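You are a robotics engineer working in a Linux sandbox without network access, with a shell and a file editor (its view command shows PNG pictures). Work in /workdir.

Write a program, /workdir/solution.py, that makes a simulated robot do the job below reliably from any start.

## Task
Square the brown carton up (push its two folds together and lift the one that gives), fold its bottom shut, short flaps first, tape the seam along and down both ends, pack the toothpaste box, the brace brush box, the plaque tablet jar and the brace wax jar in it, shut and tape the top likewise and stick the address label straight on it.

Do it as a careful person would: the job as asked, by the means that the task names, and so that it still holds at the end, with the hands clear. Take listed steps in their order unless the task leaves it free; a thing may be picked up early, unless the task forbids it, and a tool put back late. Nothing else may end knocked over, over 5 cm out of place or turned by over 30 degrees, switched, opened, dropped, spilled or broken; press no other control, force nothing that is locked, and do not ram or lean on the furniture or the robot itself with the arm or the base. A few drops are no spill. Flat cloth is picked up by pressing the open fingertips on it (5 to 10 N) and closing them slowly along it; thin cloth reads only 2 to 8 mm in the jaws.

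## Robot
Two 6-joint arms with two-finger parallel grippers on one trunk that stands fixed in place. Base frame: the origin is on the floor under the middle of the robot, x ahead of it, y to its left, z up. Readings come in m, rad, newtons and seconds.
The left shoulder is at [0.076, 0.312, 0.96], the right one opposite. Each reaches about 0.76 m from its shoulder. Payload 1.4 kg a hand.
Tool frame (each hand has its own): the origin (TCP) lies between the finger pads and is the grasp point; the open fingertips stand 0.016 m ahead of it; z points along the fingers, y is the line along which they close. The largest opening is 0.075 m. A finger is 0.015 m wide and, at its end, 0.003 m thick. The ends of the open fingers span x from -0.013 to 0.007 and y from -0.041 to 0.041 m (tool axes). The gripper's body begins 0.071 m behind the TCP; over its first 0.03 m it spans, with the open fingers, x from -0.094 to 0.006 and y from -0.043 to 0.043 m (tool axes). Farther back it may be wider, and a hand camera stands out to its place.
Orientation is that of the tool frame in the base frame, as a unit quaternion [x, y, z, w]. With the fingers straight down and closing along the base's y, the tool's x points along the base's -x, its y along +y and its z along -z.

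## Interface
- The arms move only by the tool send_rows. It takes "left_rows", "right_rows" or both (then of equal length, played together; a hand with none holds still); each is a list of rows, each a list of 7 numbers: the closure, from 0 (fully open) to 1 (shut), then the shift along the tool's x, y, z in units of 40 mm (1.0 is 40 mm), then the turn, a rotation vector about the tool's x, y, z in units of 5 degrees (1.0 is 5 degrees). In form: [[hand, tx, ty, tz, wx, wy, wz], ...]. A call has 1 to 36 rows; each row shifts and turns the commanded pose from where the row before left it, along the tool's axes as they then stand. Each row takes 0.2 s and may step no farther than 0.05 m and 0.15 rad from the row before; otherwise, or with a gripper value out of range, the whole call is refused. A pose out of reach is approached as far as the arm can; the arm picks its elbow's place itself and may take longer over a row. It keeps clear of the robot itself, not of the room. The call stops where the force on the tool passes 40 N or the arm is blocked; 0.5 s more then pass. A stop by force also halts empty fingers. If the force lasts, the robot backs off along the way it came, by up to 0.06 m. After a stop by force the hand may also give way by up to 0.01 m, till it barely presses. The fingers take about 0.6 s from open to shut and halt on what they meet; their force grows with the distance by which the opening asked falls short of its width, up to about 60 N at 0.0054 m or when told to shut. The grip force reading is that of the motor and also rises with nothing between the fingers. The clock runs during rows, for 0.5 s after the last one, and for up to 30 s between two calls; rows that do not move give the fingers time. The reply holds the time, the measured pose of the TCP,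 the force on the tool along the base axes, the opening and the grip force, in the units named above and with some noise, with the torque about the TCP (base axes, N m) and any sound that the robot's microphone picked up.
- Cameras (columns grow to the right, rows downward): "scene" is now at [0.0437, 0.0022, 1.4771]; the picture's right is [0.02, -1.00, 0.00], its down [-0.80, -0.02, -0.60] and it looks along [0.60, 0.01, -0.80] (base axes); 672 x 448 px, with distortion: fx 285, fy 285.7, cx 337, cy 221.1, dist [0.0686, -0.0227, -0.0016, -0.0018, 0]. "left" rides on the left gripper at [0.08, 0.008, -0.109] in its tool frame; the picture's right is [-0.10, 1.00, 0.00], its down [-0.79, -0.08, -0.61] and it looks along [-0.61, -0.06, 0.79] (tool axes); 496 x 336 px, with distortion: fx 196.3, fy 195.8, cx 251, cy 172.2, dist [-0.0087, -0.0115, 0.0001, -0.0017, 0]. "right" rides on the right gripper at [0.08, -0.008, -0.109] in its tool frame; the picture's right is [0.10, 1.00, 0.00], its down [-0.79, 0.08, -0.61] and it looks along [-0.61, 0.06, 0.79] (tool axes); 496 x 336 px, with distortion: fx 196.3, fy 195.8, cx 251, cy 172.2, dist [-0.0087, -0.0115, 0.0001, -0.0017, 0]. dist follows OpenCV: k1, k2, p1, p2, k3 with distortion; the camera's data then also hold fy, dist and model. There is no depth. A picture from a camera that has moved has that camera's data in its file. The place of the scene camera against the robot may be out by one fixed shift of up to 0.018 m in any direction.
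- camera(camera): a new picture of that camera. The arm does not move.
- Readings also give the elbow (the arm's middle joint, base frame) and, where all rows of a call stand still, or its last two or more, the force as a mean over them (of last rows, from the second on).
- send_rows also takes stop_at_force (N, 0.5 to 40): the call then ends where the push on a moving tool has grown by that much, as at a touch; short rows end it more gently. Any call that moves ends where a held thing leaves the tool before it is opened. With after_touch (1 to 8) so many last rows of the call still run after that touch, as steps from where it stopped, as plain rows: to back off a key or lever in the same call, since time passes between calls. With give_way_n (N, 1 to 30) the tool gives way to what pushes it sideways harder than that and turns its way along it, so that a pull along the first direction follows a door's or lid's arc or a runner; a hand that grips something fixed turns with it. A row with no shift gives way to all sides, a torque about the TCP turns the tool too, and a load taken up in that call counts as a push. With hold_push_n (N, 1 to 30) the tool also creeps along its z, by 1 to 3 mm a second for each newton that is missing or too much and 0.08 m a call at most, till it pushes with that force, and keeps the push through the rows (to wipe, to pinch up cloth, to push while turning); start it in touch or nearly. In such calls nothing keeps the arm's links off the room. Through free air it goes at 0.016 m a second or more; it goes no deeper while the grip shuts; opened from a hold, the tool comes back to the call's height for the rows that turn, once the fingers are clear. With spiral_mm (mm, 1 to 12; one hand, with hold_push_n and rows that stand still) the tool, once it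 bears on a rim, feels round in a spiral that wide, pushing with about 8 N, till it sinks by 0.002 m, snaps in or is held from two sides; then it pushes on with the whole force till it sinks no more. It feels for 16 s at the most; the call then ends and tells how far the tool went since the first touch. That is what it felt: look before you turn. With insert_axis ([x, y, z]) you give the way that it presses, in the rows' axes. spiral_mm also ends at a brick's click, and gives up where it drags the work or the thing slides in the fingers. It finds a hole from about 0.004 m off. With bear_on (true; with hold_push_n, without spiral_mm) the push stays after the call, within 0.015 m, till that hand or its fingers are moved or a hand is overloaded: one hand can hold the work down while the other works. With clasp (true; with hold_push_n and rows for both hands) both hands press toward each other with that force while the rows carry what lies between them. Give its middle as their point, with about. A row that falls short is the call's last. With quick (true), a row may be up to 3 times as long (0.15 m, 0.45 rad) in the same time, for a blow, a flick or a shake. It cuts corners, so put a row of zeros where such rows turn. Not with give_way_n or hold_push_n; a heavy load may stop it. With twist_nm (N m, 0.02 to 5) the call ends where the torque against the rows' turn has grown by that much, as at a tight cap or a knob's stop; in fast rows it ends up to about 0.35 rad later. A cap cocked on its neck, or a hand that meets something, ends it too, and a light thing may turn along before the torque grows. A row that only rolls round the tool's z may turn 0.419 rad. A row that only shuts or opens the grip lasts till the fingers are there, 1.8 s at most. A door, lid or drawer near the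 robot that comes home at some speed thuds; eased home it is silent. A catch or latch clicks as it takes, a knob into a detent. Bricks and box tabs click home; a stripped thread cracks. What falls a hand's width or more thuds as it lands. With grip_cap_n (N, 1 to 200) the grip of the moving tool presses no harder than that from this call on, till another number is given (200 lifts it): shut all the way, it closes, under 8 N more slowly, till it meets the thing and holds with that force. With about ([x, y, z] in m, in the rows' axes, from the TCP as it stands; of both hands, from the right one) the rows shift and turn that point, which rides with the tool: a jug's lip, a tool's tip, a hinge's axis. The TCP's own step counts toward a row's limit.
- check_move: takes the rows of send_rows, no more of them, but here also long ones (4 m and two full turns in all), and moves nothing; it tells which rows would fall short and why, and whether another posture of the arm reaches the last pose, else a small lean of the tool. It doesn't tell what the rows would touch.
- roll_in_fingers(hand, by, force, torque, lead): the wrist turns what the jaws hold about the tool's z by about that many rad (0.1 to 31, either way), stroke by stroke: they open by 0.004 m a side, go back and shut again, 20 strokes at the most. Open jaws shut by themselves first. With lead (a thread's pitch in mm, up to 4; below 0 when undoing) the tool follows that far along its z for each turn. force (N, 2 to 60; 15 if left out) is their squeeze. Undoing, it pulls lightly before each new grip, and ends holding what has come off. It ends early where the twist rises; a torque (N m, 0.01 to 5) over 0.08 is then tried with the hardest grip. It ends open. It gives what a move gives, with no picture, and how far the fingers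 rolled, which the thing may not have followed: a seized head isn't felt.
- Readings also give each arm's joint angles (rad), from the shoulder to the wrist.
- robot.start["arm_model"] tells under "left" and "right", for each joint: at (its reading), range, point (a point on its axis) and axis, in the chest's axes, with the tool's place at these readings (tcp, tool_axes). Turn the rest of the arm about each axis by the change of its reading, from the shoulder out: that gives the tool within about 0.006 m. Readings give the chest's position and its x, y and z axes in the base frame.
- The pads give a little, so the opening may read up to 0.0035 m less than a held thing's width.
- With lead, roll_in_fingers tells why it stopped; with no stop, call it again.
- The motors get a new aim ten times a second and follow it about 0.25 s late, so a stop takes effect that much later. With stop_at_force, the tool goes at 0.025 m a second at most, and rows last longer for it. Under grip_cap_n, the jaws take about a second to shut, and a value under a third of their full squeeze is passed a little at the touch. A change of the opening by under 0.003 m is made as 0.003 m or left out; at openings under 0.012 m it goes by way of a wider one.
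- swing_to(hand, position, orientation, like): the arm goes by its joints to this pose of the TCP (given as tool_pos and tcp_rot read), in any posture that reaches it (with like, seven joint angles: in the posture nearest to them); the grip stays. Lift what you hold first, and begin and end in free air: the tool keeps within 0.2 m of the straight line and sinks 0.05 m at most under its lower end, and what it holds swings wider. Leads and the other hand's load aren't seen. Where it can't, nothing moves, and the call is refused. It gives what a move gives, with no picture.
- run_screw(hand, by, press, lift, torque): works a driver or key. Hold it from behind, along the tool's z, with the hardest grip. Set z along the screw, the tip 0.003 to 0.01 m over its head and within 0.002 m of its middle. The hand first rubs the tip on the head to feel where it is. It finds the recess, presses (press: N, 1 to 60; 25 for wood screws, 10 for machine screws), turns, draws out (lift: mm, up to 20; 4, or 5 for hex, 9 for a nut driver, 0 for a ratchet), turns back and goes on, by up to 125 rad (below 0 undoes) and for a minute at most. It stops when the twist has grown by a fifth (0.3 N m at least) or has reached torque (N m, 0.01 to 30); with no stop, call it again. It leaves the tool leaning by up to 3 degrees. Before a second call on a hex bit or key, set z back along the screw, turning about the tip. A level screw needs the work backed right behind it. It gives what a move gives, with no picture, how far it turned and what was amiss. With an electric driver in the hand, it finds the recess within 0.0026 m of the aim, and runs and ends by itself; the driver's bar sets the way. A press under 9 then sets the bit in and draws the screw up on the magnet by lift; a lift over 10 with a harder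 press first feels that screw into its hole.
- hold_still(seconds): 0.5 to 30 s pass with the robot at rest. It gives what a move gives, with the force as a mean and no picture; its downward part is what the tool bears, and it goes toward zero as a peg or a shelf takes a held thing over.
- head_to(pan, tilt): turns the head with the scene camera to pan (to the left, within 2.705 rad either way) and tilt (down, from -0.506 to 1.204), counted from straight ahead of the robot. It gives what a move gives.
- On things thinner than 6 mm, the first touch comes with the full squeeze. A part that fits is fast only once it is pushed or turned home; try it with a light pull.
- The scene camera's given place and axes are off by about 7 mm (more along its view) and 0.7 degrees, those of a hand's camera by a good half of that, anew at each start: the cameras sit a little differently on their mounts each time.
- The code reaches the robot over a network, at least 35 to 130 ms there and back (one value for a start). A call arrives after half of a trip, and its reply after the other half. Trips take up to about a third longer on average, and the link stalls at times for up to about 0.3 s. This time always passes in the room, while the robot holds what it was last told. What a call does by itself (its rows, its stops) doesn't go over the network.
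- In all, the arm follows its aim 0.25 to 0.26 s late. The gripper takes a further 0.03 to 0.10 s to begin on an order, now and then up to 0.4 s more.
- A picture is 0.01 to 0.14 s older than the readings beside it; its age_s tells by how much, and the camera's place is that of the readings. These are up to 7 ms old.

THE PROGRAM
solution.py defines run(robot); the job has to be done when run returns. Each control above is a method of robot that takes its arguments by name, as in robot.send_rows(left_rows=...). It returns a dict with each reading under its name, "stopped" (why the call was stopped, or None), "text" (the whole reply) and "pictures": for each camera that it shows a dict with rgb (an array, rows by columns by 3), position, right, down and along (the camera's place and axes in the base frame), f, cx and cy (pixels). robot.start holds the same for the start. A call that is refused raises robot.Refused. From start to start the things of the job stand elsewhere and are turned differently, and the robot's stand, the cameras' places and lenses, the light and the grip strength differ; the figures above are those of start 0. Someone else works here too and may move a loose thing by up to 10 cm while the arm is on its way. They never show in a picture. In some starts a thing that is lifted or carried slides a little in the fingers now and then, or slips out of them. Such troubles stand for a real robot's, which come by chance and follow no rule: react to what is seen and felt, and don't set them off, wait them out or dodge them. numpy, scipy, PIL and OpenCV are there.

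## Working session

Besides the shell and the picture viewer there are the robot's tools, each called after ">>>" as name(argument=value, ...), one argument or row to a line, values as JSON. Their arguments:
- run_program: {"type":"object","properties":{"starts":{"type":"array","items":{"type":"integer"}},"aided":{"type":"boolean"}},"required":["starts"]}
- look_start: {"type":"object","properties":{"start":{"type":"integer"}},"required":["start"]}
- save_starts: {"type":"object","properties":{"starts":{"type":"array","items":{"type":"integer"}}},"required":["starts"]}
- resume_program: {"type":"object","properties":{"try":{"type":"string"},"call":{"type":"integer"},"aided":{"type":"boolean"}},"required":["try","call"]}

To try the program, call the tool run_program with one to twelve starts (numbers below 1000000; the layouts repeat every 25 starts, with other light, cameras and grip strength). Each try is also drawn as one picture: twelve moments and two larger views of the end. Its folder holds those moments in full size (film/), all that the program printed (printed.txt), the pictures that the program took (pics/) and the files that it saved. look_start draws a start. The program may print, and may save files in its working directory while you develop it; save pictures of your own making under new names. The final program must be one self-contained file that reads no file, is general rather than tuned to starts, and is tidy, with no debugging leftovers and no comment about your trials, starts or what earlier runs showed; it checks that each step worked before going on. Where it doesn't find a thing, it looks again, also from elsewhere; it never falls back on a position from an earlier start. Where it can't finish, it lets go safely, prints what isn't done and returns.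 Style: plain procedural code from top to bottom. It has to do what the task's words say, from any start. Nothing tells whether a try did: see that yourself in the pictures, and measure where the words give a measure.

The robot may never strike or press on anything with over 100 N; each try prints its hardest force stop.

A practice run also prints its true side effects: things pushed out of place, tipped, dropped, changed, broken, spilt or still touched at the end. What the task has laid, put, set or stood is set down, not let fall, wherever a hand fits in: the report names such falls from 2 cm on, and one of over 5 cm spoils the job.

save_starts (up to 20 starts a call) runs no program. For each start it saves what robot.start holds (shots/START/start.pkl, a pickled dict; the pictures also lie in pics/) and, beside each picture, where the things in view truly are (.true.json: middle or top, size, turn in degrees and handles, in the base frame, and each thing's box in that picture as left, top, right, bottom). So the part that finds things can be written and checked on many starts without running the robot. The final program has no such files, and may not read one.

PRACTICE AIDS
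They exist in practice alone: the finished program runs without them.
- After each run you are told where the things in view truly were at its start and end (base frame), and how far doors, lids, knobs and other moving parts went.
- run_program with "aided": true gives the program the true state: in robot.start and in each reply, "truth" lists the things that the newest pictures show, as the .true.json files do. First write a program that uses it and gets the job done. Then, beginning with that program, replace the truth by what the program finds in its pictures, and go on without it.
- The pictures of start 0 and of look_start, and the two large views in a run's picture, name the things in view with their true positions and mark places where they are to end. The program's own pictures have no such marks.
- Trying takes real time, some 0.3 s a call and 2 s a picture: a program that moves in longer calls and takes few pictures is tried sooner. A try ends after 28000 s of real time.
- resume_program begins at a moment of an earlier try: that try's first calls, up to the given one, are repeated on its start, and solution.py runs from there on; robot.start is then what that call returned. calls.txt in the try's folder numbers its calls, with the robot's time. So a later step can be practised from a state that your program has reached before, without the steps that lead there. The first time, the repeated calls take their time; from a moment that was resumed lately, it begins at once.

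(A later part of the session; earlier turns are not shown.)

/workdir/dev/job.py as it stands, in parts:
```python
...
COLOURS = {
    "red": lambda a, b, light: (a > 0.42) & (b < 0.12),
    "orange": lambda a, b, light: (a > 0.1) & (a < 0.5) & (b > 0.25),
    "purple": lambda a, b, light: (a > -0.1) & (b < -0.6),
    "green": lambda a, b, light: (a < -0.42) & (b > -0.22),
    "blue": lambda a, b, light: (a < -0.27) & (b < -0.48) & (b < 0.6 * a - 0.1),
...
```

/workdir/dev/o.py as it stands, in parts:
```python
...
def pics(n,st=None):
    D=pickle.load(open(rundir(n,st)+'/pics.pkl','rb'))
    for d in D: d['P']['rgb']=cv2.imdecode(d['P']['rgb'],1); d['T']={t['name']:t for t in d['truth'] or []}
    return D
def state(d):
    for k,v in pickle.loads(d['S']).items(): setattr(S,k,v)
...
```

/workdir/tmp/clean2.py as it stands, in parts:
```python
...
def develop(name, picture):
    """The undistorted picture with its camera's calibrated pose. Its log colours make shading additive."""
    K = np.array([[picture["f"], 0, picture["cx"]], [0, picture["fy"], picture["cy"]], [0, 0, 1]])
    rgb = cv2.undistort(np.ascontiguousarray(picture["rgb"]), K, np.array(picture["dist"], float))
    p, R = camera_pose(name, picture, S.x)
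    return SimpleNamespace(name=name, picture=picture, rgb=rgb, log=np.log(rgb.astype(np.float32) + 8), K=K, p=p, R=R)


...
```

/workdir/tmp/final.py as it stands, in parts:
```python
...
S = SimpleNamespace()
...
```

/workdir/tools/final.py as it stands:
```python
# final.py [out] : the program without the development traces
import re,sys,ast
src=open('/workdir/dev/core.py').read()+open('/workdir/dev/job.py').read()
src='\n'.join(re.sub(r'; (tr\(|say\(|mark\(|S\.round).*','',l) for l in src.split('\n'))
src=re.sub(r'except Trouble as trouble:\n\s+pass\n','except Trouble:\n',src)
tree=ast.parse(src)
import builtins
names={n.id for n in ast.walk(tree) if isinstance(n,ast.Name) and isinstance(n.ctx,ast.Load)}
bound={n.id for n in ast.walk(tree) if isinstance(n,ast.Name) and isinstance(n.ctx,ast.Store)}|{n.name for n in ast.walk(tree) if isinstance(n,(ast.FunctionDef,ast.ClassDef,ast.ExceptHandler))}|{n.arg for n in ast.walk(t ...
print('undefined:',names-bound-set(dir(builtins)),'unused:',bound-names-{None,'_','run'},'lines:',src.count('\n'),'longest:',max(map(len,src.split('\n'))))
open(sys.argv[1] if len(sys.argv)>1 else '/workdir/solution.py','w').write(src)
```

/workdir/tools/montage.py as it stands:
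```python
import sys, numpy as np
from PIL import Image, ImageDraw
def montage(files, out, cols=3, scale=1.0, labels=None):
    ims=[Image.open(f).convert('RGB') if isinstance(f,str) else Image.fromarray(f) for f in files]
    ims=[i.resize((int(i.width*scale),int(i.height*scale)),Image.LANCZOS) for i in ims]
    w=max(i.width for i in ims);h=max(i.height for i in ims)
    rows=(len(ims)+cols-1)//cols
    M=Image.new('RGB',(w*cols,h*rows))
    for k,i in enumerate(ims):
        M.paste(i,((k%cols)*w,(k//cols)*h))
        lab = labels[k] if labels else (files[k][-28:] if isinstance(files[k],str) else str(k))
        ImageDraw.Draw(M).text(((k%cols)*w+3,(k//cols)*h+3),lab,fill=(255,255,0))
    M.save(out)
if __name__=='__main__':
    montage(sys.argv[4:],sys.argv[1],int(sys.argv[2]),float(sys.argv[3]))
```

```bash
cd /workdir && sed -n 1118,1302p dev/job.py; cat dev/o.py; cat tools/mk2.py; cat dev/eg.py
```

```text
# ---------------------------------------------------------------- the label

LABEL, PINCH = V(0.102, 0.066), 0.036


def see_label(view, height, near, reach, yaw=0):
    """The place and yaw at which the label's outline has most white inside it and least around it."""
    mask, origin = colour_map(view, "white", height, near, reach + 48 * CELL)
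    mask = cv2.GaussianBlur(morphed(mask, cv2.MORPH_CLOSE, 0.008).astype(np.float32), (0, 0), 1.2)
    grid, found = np.stack(np.meshgrid(*[np.arange(-48, 49) * CELL] * 2), -1), []
    for turn in np.arange(yaw - 40, yaw + 40, 1.0):
        beyond = (abs(grid @ rz(turn)[:2, :2]) - LABEL / 2).max(-1)
        inside = np.clip(0.5 - beyond / CELL, 0, 1)
        around = (1 - inside) * (beyond < 0.008)
        _, score, _, cell = cv2.minMaxLoc(cv2.matchTemplate(mask, (inside / inside.sum() - around / around.sum()).astype(np.float32), cv2.TM_CCORR))
        found.append(SimpleNamespace(c=on_table(origin + (V(*cell) + 48) * CELL), yaw=turn, score=score))
    return max((label for label in found if label.score > 0.45), key=lambda label: label.score, default=None)


def pinch_at(point, yaw, pitch, gap=None, offset=np.zeros(3), twist=0):
    """Jaws across the label's end, which points along yaw and down by pitch, and sits in them with an offset and twist."""
    A = rz(yaw) @ rot(Y, pitch) @ rz(-twist)
    return at("right", point - A @ offset, A @ lean(-35, 90, 90), gap=gap)


def take_label():
    """Raise the end of the label that stands out of the feeder on the lower finger, pinch it there and lift it off."""
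    near = S.feeder.c - 0.03 * X
    for _ in range(4):
        swing(right=facing(near + 0.075 * Z, lean(-20, 10), 0.2), wait=1)
        label = see_label(look("right"), 0.075, near, 0.14)
        if not label:
            rest()
            near = (see_label(look("scene"), 0.075, S.feeder.c, 0.2) or SimpleNamespace(c=near)).c
        elif size(label.c - near) > 0.03:
            near = label.c
        else:
            break
    require(label, "the label is not to be seen on its feeder"); say("  label", mm(label.c), round(label.yaw, 1))

    def end(x, y, z, pitch, gap=None):
        return pinch_at(label.c + rz(label.yaw) @ V(x - PINCH, y, 0.075 + z), label.yaw, pitch, gap)

    swing(right=end(-0.03, 0.01, 0.05, 48, 0.05), wait=1)
    label = see_label(look("right"), 0.075, label.c, 0.015, label.yaw); say("  closer", label and (mm(label.c), label.yaw, round(label.score, 2)))
    require(label, "the label has moved")
    go(right=[end(-0.015, 0.005, 0.008, 48), end(0.002, 0, -0.002, 48)], step=0.01); tr("under", mm(tips("right") - label.c))
    go(right=[end(0.006, 0, 0.002, 48, 0.041), end(0.01, 0, 0.006, 48, 0.032)], step=0.003, wait=2); tr("touch", mm(tips("right") - label.c), mm(TRUTH.get("address label", {}).get("centre", 0)))
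    go(right=[end(0.009, 0, 0.014, 48, 0.025), end(0.008, 0, 0.022, 48, 0.015)], step=0.004)
    grip("right", 0, cap=20, thing="label"); tr("pinched", opening("right"), mm(tips("right") - label.c), mm(TRUTH.get("address label", {}).get("centre", 0)))
    go(right=[end(-0.005, 0, 0.045, 55), end(-0.02, 0, 0.12, 55)], step=0.006)


def seen_from(view, point, A):
    """The view in a frame in which the plane through a point with the axes A is the table top, and the point its origin."""
    return SimpleNamespace(**{**vars(view), "p": (view.p - point) @ A + TABLE * Z, "R": A.T @ view.R})


def stick_label():
    """Land the label's free end on the near flap and lower the rest. The left hand pins it while the right one pulls off."""
    def arc(angle, pitch, lift=-0.003, beyond=0.0, ahead=0.0):
        point = on_top(-0.03, ahead + LABEL[0] / 2 - (length + beyond) * cos(angle), (length + beyond) * sin(angle) + lift)
        return pinch_at(point, S.box.yaw + 90, pitch, offset=offset, twist=twist)

    def dab(u, height=0.0, down=0.0):
        return at("left", on_top(-0.03, u, height), along_seam(40), -down * Z, 0.03)

    if not S.held["right"]:
        take_label()
    length, offset, twist = LABEL[0] / 2 + PINCH, np.zeros(3), 0
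    swing(left=facing(on_top(0, 0.05), along_seam(20), 0.28), wait=1)
    require(glance("left"), "the carton has moved")
    go(left=facing(on_top(-0.03, 0.09, 0.07), along_seam(20), 0.25))
    swing(right=arc(65, 62, 0.025, ahead=0.06), wait=3)
    A = rz(S.box.yaw + 90) @ rot(Y, 66)
    label = see_label(seen_from(look("left"), tips("right") + PINCH * A[:, 0], A), 0, np.zeros(3), 0.03)
    S.held["right"] = label and "label"
    require(label, "the label is not in the fingers"); say("  in hand", mm(label.c), round(label.yaw, 1))
    length, offset, twist = length + label.c[0], (label.c[1] - (PINCH + label.c[0]) * sin(label.yaw)) * Y, label.yaw
    go(right=arc(65, 62, 0.02), step=0.012)
    go(right=[arc(65, 62, 0.012), arc(62, 60), arc(50, 55), arc(35, 50), arc(20, 45), arc(10, 42)], step=0.005); tr("laid", *lab())
    swing(left=dab(0.03, 0.05))
    go(left=[dab(0.012, 0.015), dab(0.008, -0.001), dab(0.008, 0, 11)], step=0.005); tr("pinned", *lab())
    grip("right", 0.015)
    go(right=arc(6, 42, 0, 0.038), step=0.005); tr("pulled", *lab())
    go(right=arc(25, 50, 0, 0.06), step=0.01)
    rest("right")
    go(left=[dab(0.008, 0, 4), dab(0.008, 0.012)], step=0.006)
    for u in (-0.04, -0.014, 0.038):
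        go(left=[dab(u, 0.012), dab(u, -0.001), dab(u, 0, 5), dab(u, 0.012)], step=0.006)
    rest()


def check_label():
    swing(left=facing(on_top(0, 0.04), along_seam(15), 0.27), wait=1)
    view = look("left")
    glance("left", view)
    label = see_label(view, on_top(0, 0)[2] - TABLE, on_top(-0.03, 0), 0.05, S.box.yaw + 90); say("  on top", label and (mm(relative(S.box, label.c)), round(label.yaw - S.box.yaw - 90, 1)))
    require(label and abs(label.yaw - S.box.yaw - 90) < 8, "the label does not lie straight on the carton")
    rest()


# ---------------------------------------------------------------- the job

def let_go():
    """Draw the hands out of the work. The gun and an item go back to where they were taken; the label stays in the fingers."""
    for side in SIDES:
        (p, R), thing = pose(side), S.held[side]
        with suppress(Trouble):
            if thing == "gun" and opening(side) > 0.015:
                go(right=(p + 0.08 * Z, R), step=0.02)
                if held_gun()[1][2, 2] < 0.8:
                    go(right=aside(), step=0.03)
                lay_gun(S.gun)
            elif thing == "item" and opening(side) > 0.015:
                go(left=[(V(p[0], p[1], max(p[2], TABLE + OVER + TIP)), R)] * (p[2] > TABLE + 0.1 or outside(p, S.box) == 0) + S.way_back[:-1], step=0.025)
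                go(left=S.way_back[-1], step=0.008)
        with suppress(Trouble):
            S.pivot[side] = TIP * Z
            if S.held[side] not in (None, "label"):
                grip(side, min(opening(side) + 0.025, JAWS))
            p, R = pose(side)
            if size(p - REST[side][0]) > 0.03:
                go(**{side: (p - 0.05 * R[:, 2], R)}, step=0.02)
        with suppress(Trouble):
            rest(side)


def attempt(step, *states, flaps=()):
    """Do a step. After a mishap, find the carton again and start over. It may have got into other states, or had flaps bent."""
    for tries_left in (3, 2, 1, 0):
        try:
            return step()
        except Trouble as trouble:
            pass; say("MISHAP", trouble, frames(trouble)); tr("then")
            if not tries_left:
                raise
        let_go()
        with suppress(Trouble):
            if find_carton(S.box, *[variant(**state) for state in states]).skew < 165:
                recheck(S.box, *flaps, flaps=8, skew=4); mark("again")


def shut_and_tape():
    attempt(fold_short_flaps, {"upper": V(0, 88, 0, 88)}, flaps=(LEFT, RIGHT)); mark("short")
    attempt(turn_carton, {"yaw": 35}, {"yaw": S.bench.yaw}); mark("turn")
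    attempt(fold_near_flap, flaps=(NEAR,)); mark("near")
    attempt(fold_far_flap, flaps=(FAR,)); mark("far")
    attempt(tape, {"upper": V(50, 90, 50, 90)}, {"upper": V(90, 90, 90, 90)}); mark("tape")


def run(robot):
    begin(robot)
    undone = ["squaring the carton up", "shutting and taping its bottom", "packing it", "shutting and taping its top", "labelling it"]
    try:
        rest()
        S.robot.head_to(pan=0.0, tilt=1.05)
        attempt(calibrate)
        attempt(survey)
        plan(); mark("cal")
        attempt(square_up, *[{"skew": skew} for skew in (178, 150, 125, 100)]); mark("square")
        undone.pop(0)
        attempt(stand_up, {"lying": False, "c": S.stand, "yaw": 10}); mark("stand")
        shut_and_tape()
        undone.pop(0)
        attempt(park_gun)
        attempt(tumble, *[{"lying": lying, "lower": 90, "upper": np.zeros(4)} for lying in (True, False)]); S.round = 1; mark("tumble")
        attempt(stand_up, {"lying": False, "c": S.stand, "yaw": 10}); mark("stand")
        for item in ITEMS:
            attempt(lambda: pack(item)); mark(item.name)
        undone.pop(0)
        attempt(lambda: recheck(S.box)); mark("filled")
        shut_and_tape()
        undone.pop(0)
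        try:
            attempt(put_gun_back); mark("gun")
        except Trouble as trouble:
            let_go()
            print(f"The tape gun is not put back, because {trouble}."); say("GAVE UP the gun", trouble)
        attempt(stick_label); tr("label", *lab())
        attempt(check_label)
        print("The carton is packed, taped and labelled.")
    except Trouble as trouble:
        let_go()
        print(f"Stopped because {trouble}. Not done: {', '.join(undone)}."); say("GAVE UP", trouble)
"""offline: core + job + helpers"""
import sys,os,glob,pickle,time
sys.path[:0]=['/workdir/dev','/workdir/tools']
BLOB=None
exec(open('/workdir/dev/core.py').read()+(open('/workdir/dev/job.py').read() if os.path.exists('/workdir/dev/job.py') else '')+open('/workdir/dev/dbg.py').read())
from montage import montage
loud=sight; sight=_sight
S.x=np.zeros(N); S.P=np.diag(DOUBT**2); S.n=0
def rundir(n,st=None): return sorted(glob.glob(f'/workdir/runs/{int(n):03d}_'+('*' if st is None else f'start{st}')))[0]
def pics(n,st=None):
    D=pickle.load(open(rundir(n,st)+'/pics.pkl','rb'))
    for d in D: d['P']['rgb']=cv2.imdecode(d['P']['rgb'],1); d['T']={t['name']:t for t in d['truth'] or []}
    return D
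def state(d):
    for k,v in pickle.loads(d['S']).items(): setattr(S,k,v)
def draw(view,shape,z,im=None,col=(0,255,255),zoom=2):
    im=cv2.resize(view.rgb,None,fx=zoom,fy=zoom,interpolation=cv2.INTER_CUBIC) if im is None else im
    place,_=outline(view,shape,z,8/zoom)
    for u in place(z): cv2.circle(im,tuple(np.rint(((u+0.5)*zoom-0.5)*16).astype(int)),14,col,-1,cv2.LINE_AA,4)
    return im
def refit(d,zoom=1,crop=None):
    state(d); v=develop(d['name'],d['P']); r=sight(v,shape_of(S.guess)); im=cv2.resize(v.rgb,None,fx=zoom,fy=zoom,interpolation=cv2.INTER_CUBIC)
    place,normal=outline(v,shape_of(S.guess),r.z,6 if d['name']!='scene' else 3.5); uv=place(r.z); e,dark=edge_strength(v,uv,normal,6,True)
    m=2.5*1.5*gaussian_filter1d(e,1.5,1,mode='constant')[:,12]
    for u,a,k in zip(uv,m,dark[:,12]): cv2.circle(im,tuple(np.rint(((u+0.5)*zoom-0.5)*16).astype(int)),16,(0,0,255) if k else (0,255,0) if a>0.12 else (255,255,0) if a>0.05 else (255,0,0),-1,cv2.LINE_AA,4)
    print(d['n'],d['name'],f'{r.score:.0f}/{r.share:.2f}/{r.count}',mm(r.z[:3]),np.round(r.z[3:6],1),np.round(r.z[6:]*[1e3,1e3,1,1,1,1,1,1],1))
    return im if crop is None else im[crop[1]*zoom:crop[3]*zoom,crop[0]*zoom:crop[2]*zoom]
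def wall(d,end,box=None,top=0.125):
    state(d); v=develop(d['name'],d['P']); b=box or S.box
    vs=np.arange(-0.08,0.08,0.0005)*-end; hs=np.arange(top,-0.005,-0.0005)
    P=b.c+np.stack(np.broadcast_arrays(vs[None,:],end*0.1035,hs[:,None]),-1)@rz(b.yaw).T
    im=cv2.remap(v.rgb,pixels(v,P).astype(np.float32),None,cv2.INTER_CUBIC)
    for h in np.arange(0,top,0.01):
        y=int((top-h)/0.0005); cv2.line(im,(0,y),(12,y),(255,255,255),1); cv2.putText(im,str(int(round(h*1000))),(14,y+4),0,0.35,(255,255,255),1)
    return im
import sys,glob,base64,zlib,os,pickle,re
# mk2.py exp.py [run call [start]]
os.chdir('/workdir')
src=open('dev/core.py').read()+(open('dev/job.py').read() if os.path.exists('dev/job.py') else '')
src=src.replace('\ndef run(robot):','\ndef final_run(robot):')
blob=None
if len(sys.argv)>2:
    d=sorted(glob.glob(f'runs/{int(sys.argv[2]):03d}_'+(f'start{sys.argv[4]}' if len(sys.argv)>4 else '*')))[0]
    blob=base64.b64encode(zlib.compress(pickle.load(open(d+'/snap.pkl','rb'))[int(sys.argv[3])])); print('resume',d,sys.argv[3])
src+='BLOB = %r\n'%blob+open('dev/dbg.py').read()+open(sys.argv[1]).read()
compile(src,'s','exec'); open('solution.py','w').write(src)
def main():
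    S.reply = S.robot.start; S.parking.side = 1
    for k, (dx, dz, da) in enumerate([(0, 0, 0), (0.006, 0, 0), (-0.014, 0, 0), (0, 0.009, 0), (0, 0.017, 0), (0, 0, 8), (0, 0, -8)]):
        GRASPS["reversed"] = (V(0.047 + dx, 0, -0.002 + dz), lean(0, 20 + da, 180))
        grip_gun("reversed"); look("right"); say("GRASP", dx, dz, da, *gn())
        S.pivot["right"] = S.grasp[1].T @ (ROLLER - S.grasp[0])
        go(right=holding(*lying(S.gun, 0.015)), step=0.01)
        go(right=[holding(*lying(S.gun, 0.08)), aloft(S.gun)], step=0.025); look("right"); say("  aloft", *gn())
        if k == 0:
            swing(right=aside()); look("right"); say("  aside", *gn())
            go(right=[rolling(-0.16, -0.01, 0, v=-0.04), rolling(-END - 0.02, -TAIL[0], -8)], step=0.03); look("right"); say("  before", *gn())
            go(right=[rolling(-0.16, -0.01, 0, v=-0.04), aside()], step=0.03)
        lay_gun(S.parking)
```

```bash
cd /workdir && python3 tools/final.py && cat dev/dbg.py && cat > tmp/a.py <<'E'
exec(open('/workdir/dev/o.py').read())
D=[d for d in pics(113,21) if d['name']=='right']
H=[]
for d in D:
    state(d)
    if S.held['right']=='gun': H.append(d)
print(len(H))
montage([d['P']['rgb'] for d in H[:4]+H[5::2]],'/workdir/tmp/m.png',3,1.0,[str(d['n']) for d in H[:4]+H[5::2]])
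E
python3 tmp/a.py
```

```text
undefined: set() unused: set() lines: 1854 longest: 155

# ================================================================ development harness
import pickle, base64, zlib, time, copy
np.set_printoptions(precision=3, suppress=True, linewidth=200)
SNAP = {}; TRUTH = {}; PICS = []; MASKS = []
def snapshot():
    d = {k: v for k, v in vars(S).items() if k not in ("robot", "view", "seen")}
    d["reply"] = {k: v for k, v in S.reply.items() if k.startswith(("left", "right", "text"))}
    return pickle.dumps(d)
class Counted:
    def __init__(s, r): s._r = r; s.Refused = r.Refused; s.start = r.start
    def __getattr__(s, k):
        f = getattr(s._r, k)
        def g(**kw):
            SNAP[S.n] = snapshot(); S.n += 1
            r = f(**kw)
            if r.get("truth"):
                S.seen = r["truth"]
                for t in r["truth"]: TRUTH[t["name"]] = t
            if k == "camera":
                P = dict(r["pictures"][kw["camera"]]); P["rgb"] = cv2.imencode(".png", P["rgb"])[1]
                PICS.append(dict(n=S.n, name=kw["camera"], P=P, truth=r.get("truth"), S=SNAP[S.n - 1]))
            if k == "send_rows":
                odd = [l for l in r["text"].split("\n") if l and not l.startswith(("left_", "right_", "chest", "head", "t:", "left joints", "right joints", "heard: rip", "heard: snap", "truth", "stops so far"))]
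                if r["stopped"] or odd: say("!!", r["stopped"] or "", " / ".join(odd)[:300])
            return r
        return g
def mm(v): return np.rint(1000 * np.asarray(v)).astype(int)
def force(side): return V(*S.reply[side + "_contact_force"])
LOG = []
def say(*a):
    if "robot" in vars(S): LOG.append(" ".join(map(str, (f"[{S.n}]",) + a)))
    else: print(f"[{S.n}]", *a)
def flaps():
    tr = {t["name"][13:]: t for t in getattr(S, "seen", []) if t["name"].startswith("brown carton")}
    out = " ".join(f"{''.join(w[0] for w in k.split()).upper()}={t['now']:.0f}" for k, t in sorted(tr.items()) if "now" in t and abs(t["now"]) >= 1.5 and k not in ("back wall", "right wall") and not ("bottom" in k and t["now"] > 89.4 and getattr(S, "round", 0) == 1))
    if "" in tr: out += f" |{mm(tr['']['centre'])} {tr['']['yaw']:.0f} {tr['']['tilt']}"
    return out
def tr(*a):
    if "truth" not in S.robot.start: return say(*a)
    S.robot.camera(camera="scene"); say(*a, np.rint(force("left")).astype(int), np.rint(force("right")).astype(int), flaps())
def mark(name):
    b = S.box; seen = {t["name"][13:]: t for t in getattr(S, "seen", []) if t["name"].startswith("brown carton")}
    q = carton_quads(b); walls = q[::3].mean(1)
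    e = [min((walls - t["centre"] for t in [t]).__next__(), key=size) for k, t in seen.items() if k in ("", "back wall", "left wall", "right wall")]
    say("MARK", name, mm(b.c[:2]), f"yaw {b.yaw:.1f} skew {b.skew:.1f}", np.rint(b.upper).astype(int), "err", mm(np.median(e, 0)) if e else "", flaps())
_sight = sight
def sight(view, shape, brown=True):
    r = _sight(view, shape, brown)
    if view.name != "scene": say(f"  sight {view.name} {r.score:.0f}/{r.share:.2f}/{r.count}", mm(r.z[:3]), np.round(r.z[3:6], 1), mm(r.z[6:8] - S.x[N:N + 2]))
    return r
def run(robot):
    if BLOB:
        for k, v in pickle.loads(zlib.decompress(base64.b64decode(BLOB))).items(): setattr(S, k, v)
        S.reply = getattr(S, "reply", robot.start)
        if isinstance(S.heard, str): S.heard = []
    else: begin(robot)
    S.n = getattr(S, "n", 0); S.robot = Counted(robot)
    try: main()
    except Exception as e:
        import traceback; say("FAILED", repr(e), [f"{f.name}:{f.lineno}" for f in traceback.extract_tb(e.__traceback__)][1:]); print(LOG[-1][:400])
    finally:
        open("log.txt", "w").write("\n".join(LOG) + "\n")
        SNAP[S.n] = snapshot(); pickle.dump(SNAP, open("snap.pkl", "wb")); pickle.dump(PICS, open("pics.pkl", "wb"))
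def peek(side):
    """true minus calibrated reading of the tips, by the hand camera"""
    v = look(side); b = S.box; prior = np.diag(np.r_[[0.006] * 3, [2] * 3, [1e-4] * 2, 0.01, 2, [25] * 4] ** 2)
    t = {k["name"][13:]: k for k in S.seen if k["name"].startswith("brown carton")}
    r = fit(v, shape_of(b), np.zeros(14), prior); d = r.z[:3] + np.cross(np.radians(r.z[3:6]), tips(side) - v.p)
    say("  peek", side, f"{r.share:.2f}/{r.count}", mm(rz(b.yaw).T @ d), np.round(r.z[3:6], 1), np.rint(r.z[9:]))
def show_tape():
    b = S.box; h = on_top(0, 0)[2] - TABLE
    swing(left=facing(within(b, 0, 0.1, h - 0.01), lean(b.yaw - 90 - 25, 40, -30), 0.2), wait=1); look("left"); rest()
    swing(right=facing(within(b, 0, -0.1, h - 0.01), lean(b.yaw + 90 - 60, 40, -30), 0.2), wait=1); look("right"); rest()
def where():
    h = "".join(w[0] for w in S.heard)
    return mm(relative(S.box, held_gun()[0] - on_top(0, 0) + S.box.c)), h
def lab():
    t = TRUTH.get("address label")
    return (mm(relative(S.box, V(*t["centre"]))), round(wrap(t["yaw"] - S.box.yaw, 180)), t["tilt"], t["foot_top_z"]) if t else ()
def frames(e):
    import traceback
    return " ".join(f"{f.name}:{f.lineno}" for f in traceback.extract_tb(e.__traceback__) if f.name not in ("attempt", "require", "play", "travel", "go", "<lambda>"))
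def gn():
    t = TRUTH.get("red tape gun")
    return (mm(pose("right")[0]), round(1000 * opening("right"), 1), round(S.reply["right_grip_force"])) + ((mm(t["centre"]), t["yaw"], t["tilt"], t["foot_top_z"], mm(t["handles"][0])) if t else ())
16
```

View /workdir/tmp/m.png

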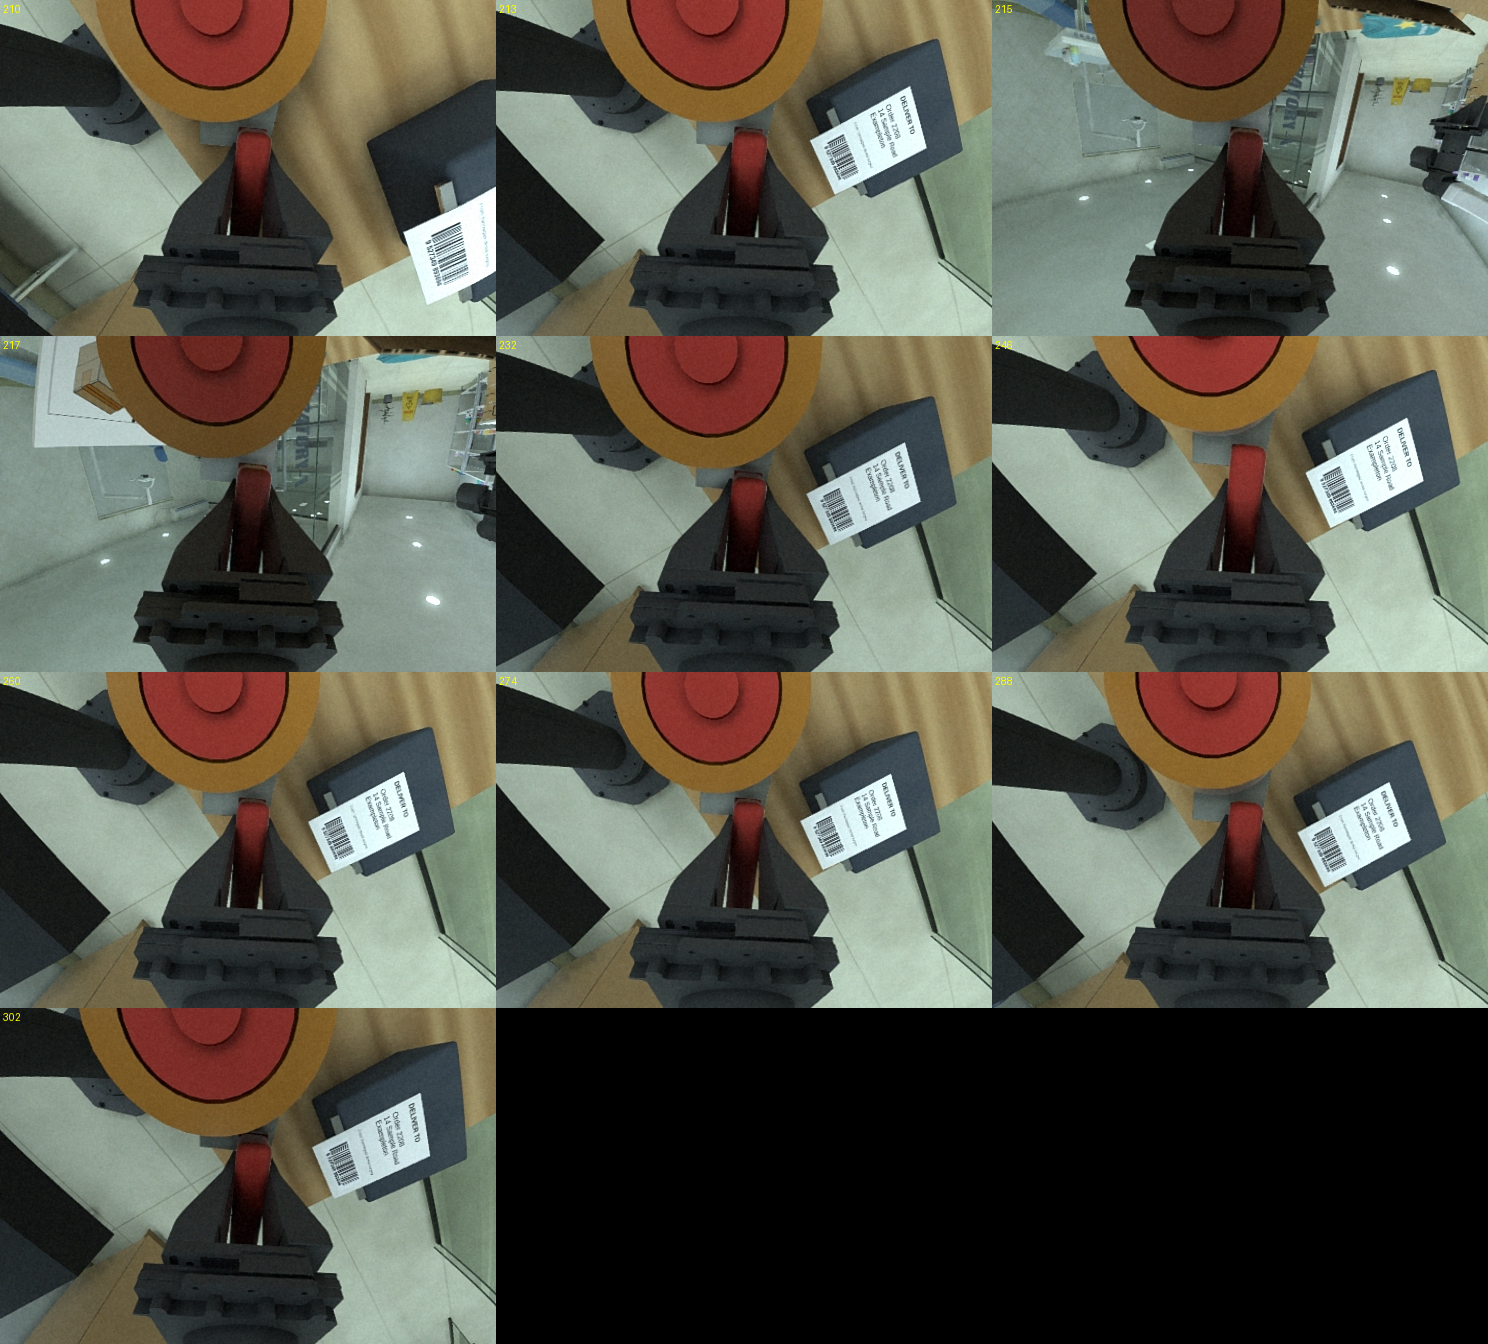

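```bash
cd /workdir && ls runs/111_start120 runs/111_start120/film && python3 - <<'E'
from PIL import Image
import glob
for f in glob.glob('/workdir/runs/111_start120/film/*')[:20]+glob.glob('/workdir/runs/111_start120/*.png'): print(f, Image.open(f).size)
E
ls runs/111_start120/pics | grep png | tail -30 | tr '\n' ' '; df -h /workdir | tail -1
```

```text
runs/111_start120:
calls.txt
film
film.png
pics
printed.txt
solution.py

runs/111_start120/film:
00_0s.png
01_51s.png
02_140s.png
03_252s.png
04_399s.png
05_527s.png
06_657s.png
07_803s.png
08_922s.png
09_1029s.png
10_1170s.png
11_1280s.png
/workdir/runs/111_start120/film/08_922s.png (640, 400)
/workdir/runs/111_start120/film/07_803s.png (640, 400)
/workdir/runs/111_start120/film/01_51s.png (640, 400)
/workdir/runs/111_start120/film/00_0s.png (640, 400)
/workdir/runs/111_start120/film/09_1029s.png (640, 400)
/workdir/runs/111_start120/film/05_527s.png (640, 400)
/workdir/runs/111_start120/film/03_252s.png (640, 400)
/workdir/runs/111_start120/film/02_140s.png (640, 400)
/workdir/runs/111_start120/film/04_399s.png (640, 400)
/workdir/runs/111_start120/film/06_657s.png (640, 400)
/workdir/runs/111_start120/film/11_1280s.png (640, 400)
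/workdir/runs/111_start120/film/10_1170s.png (640, 400)
/workdir/runs/111_start120/film.png (1280, 1000)
393_left.png 395_right.png 415_scene.png 417_left.png 419_right.png 427_scene.png 429_left.png 431_right.png 434_left.png 443_scene.png 445_left.png 447_right.png 460_scene.png 462_left.png 464_right.png 477_scene.png 479_left.png 481_right.png 483_scene.png 485_right.png 494_left.png 526_scene.png 527_scene.png 529_right.png 541_scene.png 543_right.png 545_right.png 552_left.png 555_left.png 571_left.png /dev/vda        252G  6.7G   75G   9% /
```

```bash
cd /workdir && cat > tmp/ends.py <<'E'
import sys,glob,os,cv2,numpy as np
sys.path[:0]=['/workdir/tools']
from montage import montage
run=int(sys.argv[1]); starts=sys.argv[2:] or [d.split('start')[1] for d in sorted(glob.glob(f'/workdir/runs/{run:03d}_start*'))]
ims=[];L=[]
for s in starts:
    d=f'/workdir/runs/{run:03d}_start{s}'
    im=cv2.imread(d+'/film.png')[...,::-1]
    ims.append(im[600:1000]); L.append(s)
montage(ims,'/workdir/tmp/m.png',1,1.0,L)
E
python3 tmp/ends.py 111 120 221 303 611
```

```text
(no output)
```

View /workdir/tmp/m.png

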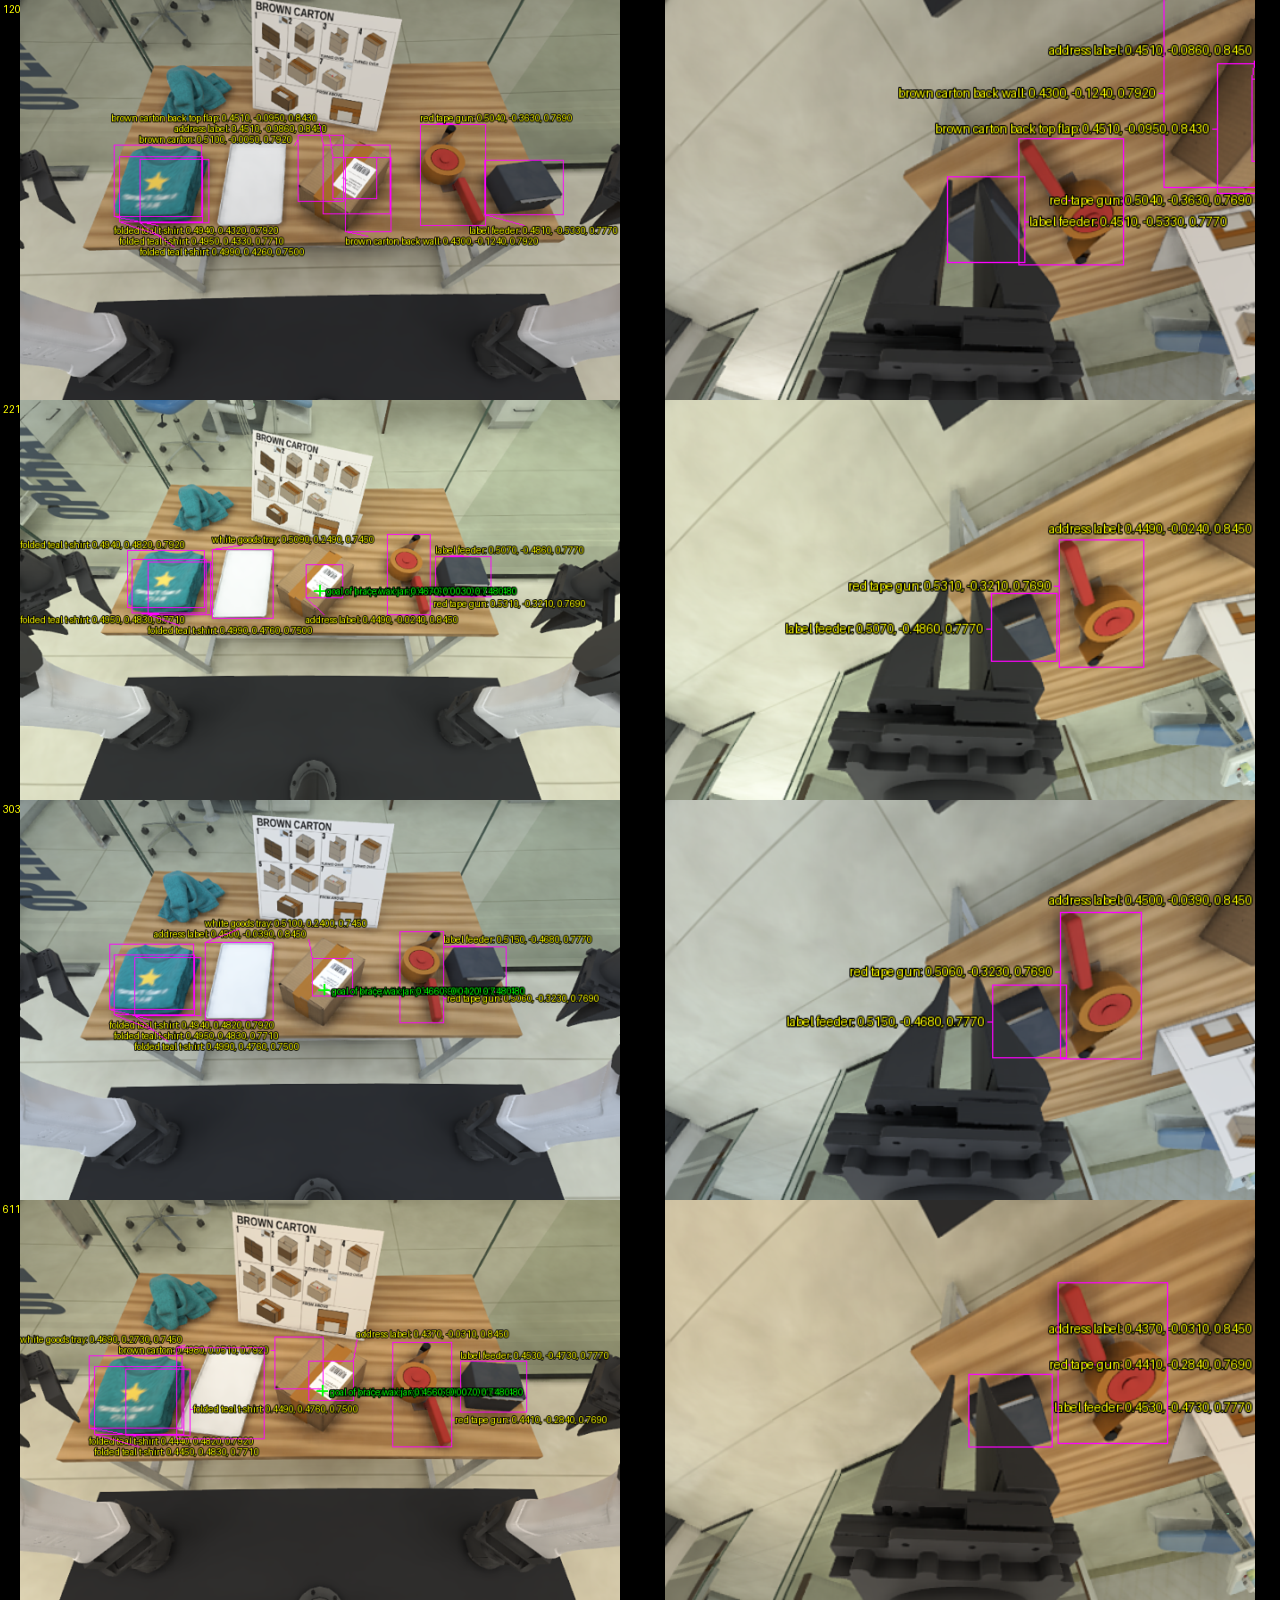

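```bash
cd /workdir && cat > tmp/a.py <<'E'
exec(open('/workdir/dev/o.py').read())
D=[d for d in pics(113,21) if d['name']=='right']
H=[]
for d in D:
    state(d)
    if S.held['right']=='gun': H.append(d)
ims=[]
for k in (1,2,3,5,7,11,13,15):
    d=H[k]; state(d); v=develop('right',d['P']); c=v.log-S.tint['right']; a,b,l=c[...,0]-c[...,1],c[...,1]-c[...,2],c.mean(-1)
    if k in(1,3):
        for y in list(range(82,96))+list(range(120,138)): 
            x=215 if y<100 else 252
            print(k,y,v.rgb[y,x],np.round([a[y,x],b[y,x],l[y,x]],2))
    red=COLOURS['red'](a,b,l)&(l>-2.5)
    im=v.rgb[:180,110:330].copy(); m=np.repeat(red[:180,110:330,None],3,2).astype(np.uint8)*255
    ims+= [im,m]
montage(ims,'/workdir/tmp/m.png',4,1.6)
E
python3 tmp/a.py | awk 'NR<=32{a[NR]=$0;next}{print a[NR-32] "   | " $0}'
```

```text
1 82 [143  52  45] [ 0.84 -0.18 -0.44]   | 3 82 [103  41  38] [ 0.73 -0.24 -0.65]
1 83 [143  54  46] [ 0.81 -0.17 -0.42]   | 3 83 [103  43  37] [ 0.69 -0.18 -0.65]
1 84 [136  53  45] [ 0.77 -0.16 -0.45]   | 3 84 [98 42 35] [ 0.67 -0.15 -0.69]
1 85 [123  53  44] [ 0.68 -0.14 -0.49]   | 3 85 [84 36 31] [ 0.65 -0.18 -0.81]
1 86 [70 23 11] [ 0.84  0.19 -1.22]   | 3 86 [47 16  9] [ 0.74  0.04 -1.46]
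1 87 [42 14  0] [ 0.74  0.71 -1.77]   | 3 87 [25 10  0] [ 0.52  0.51 -1.98]
1 88 [38 18  0] [ 0.49  0.87 -1.74]   | 3 88 [21 11  0] [ 0.34  0.56 -2.  ]
1 89 [45 23  4] [ 0.45  0.65 -1.5 ]   | 3 89 [28 15  3] [ 0.36  0.43 -1.76]
1 90 [95 68 28] [ 0.22  0.44 -0.62]   | 3 90 [68 47 22] [ 0.24  0.3  -0.89]
1 91 [137 104  51] [ 0.17  0.34 -0.21]   | 3 91 [94 69 39] [ 0.2   0.19 -0.53]
1 92 [138 101  43] [ 0.21  0.46 -0.26]   | 3 92 [93 66 32] [ 0.23  0.31 -0.6 ]
1 93 [139 102  43] [ 0.21  0.46 -0.26]   | 3 93 [95 67 31] [ 0.23  0.35 -0.59]
1 94 [134  99  39] [ 0.2   0.52 -0.31]   | 3 94 [96 69 34] [ 0.22  0.3  -0.56]
1 95 [130  97  39] [ 0.19  0.5  -0.32]   | 3 95 [95 71 32] [ 0.18  0.38 -0.57]
1 120 [66 70 66] [-0.14 -0.25 -0.48]   | 3 120 [80 88 83] [-0.17 -0.25 -0.28]
1 121 [66 70 67] [-0.14 -0.26 -0.47]   | 3 121 [75 82 79] [-0.17 -0.27 -0.34]
1 122 [62 66 62] [-0.14 -0.25 -0.53]   | 3 122 [71 77 75] [-0.16 -0.28 -0.39]
1 123 [58 63 57] [-0.16 -0.22 -0.59]   | 3 123 [63 69 68] [-0.17 -0.29 -0.49]
1 124 [55 59 54] [-0.15 -0.23 -0.64]   | 3 124 [61 69 66] [-0.19 -0.26 -0.5 ]
1 125 [51 57 51] [-0.18 -0.21 -0.69]   | 3 125 [61 70 66] [-0.21 -0.25 -0.5 ]
1 126 [58 59 55] [-0.1  -0.24 -0.62]   | 3 126 [71 72 66] [-0.1  -0.23 -0.45]
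1 127 [61 57 53] [-0.03 -0.24 -0.63]   | 3 127 [60 56 50] [-0.02 -0.21 -0.65]
1 128 [40 30 26] [ 0.15 -0.19 -1.12]   | 3 128 [40 32 21] [ 0.1   0.02 -1.16]
1 129 [55 41 37] [ 0.17 -0.22 -0.85]   | 3 129 [62 52 36] [ 0.07  0.01 -0.76]
1 130 [65 49 41] [ 0.16 -0.15 -0.72]   | 3 130 [77 63 44] [ 0.1   0.01 -0.58]
1 131 [66 43 36] [ 0.29 -0.16 -0.79]   | 3 131 [74 57 40] [ 0.15 -0.   -0.65]
1 132 [69 32 26] [ 0.57 -0.14 -0.95]   | 3 132 [58 35 21] [ 0.34  0.09 -1.03]
1 133 [78 30 24] [ 0.73 -0.13 -0.95]   | 3 133 [52 26 15] [ 0.48  0.09 -1.21]
1 134 [86 28 22] [ 0.87 -0.12 -0.96]   | 3 134 [56 23 15] [ 0.64 -0.01 -1.22]
1 135 [91 28 23] [ 0.93 -0.15 -0.93]   | 3 135 [60 24 14] [ 0.67  0.07 -1.21]
1 136 [100  33  27] [ 0.88 -0.15 -0.81]   | 3 136 [64 28 18] [ 0.61  0.02 -1.09]
1 137 [111  42  35] [ 0.78 -0.15 -0.65]   | 3 137 [67 29 21] [ 0.62 -0.06 -1.03]
```

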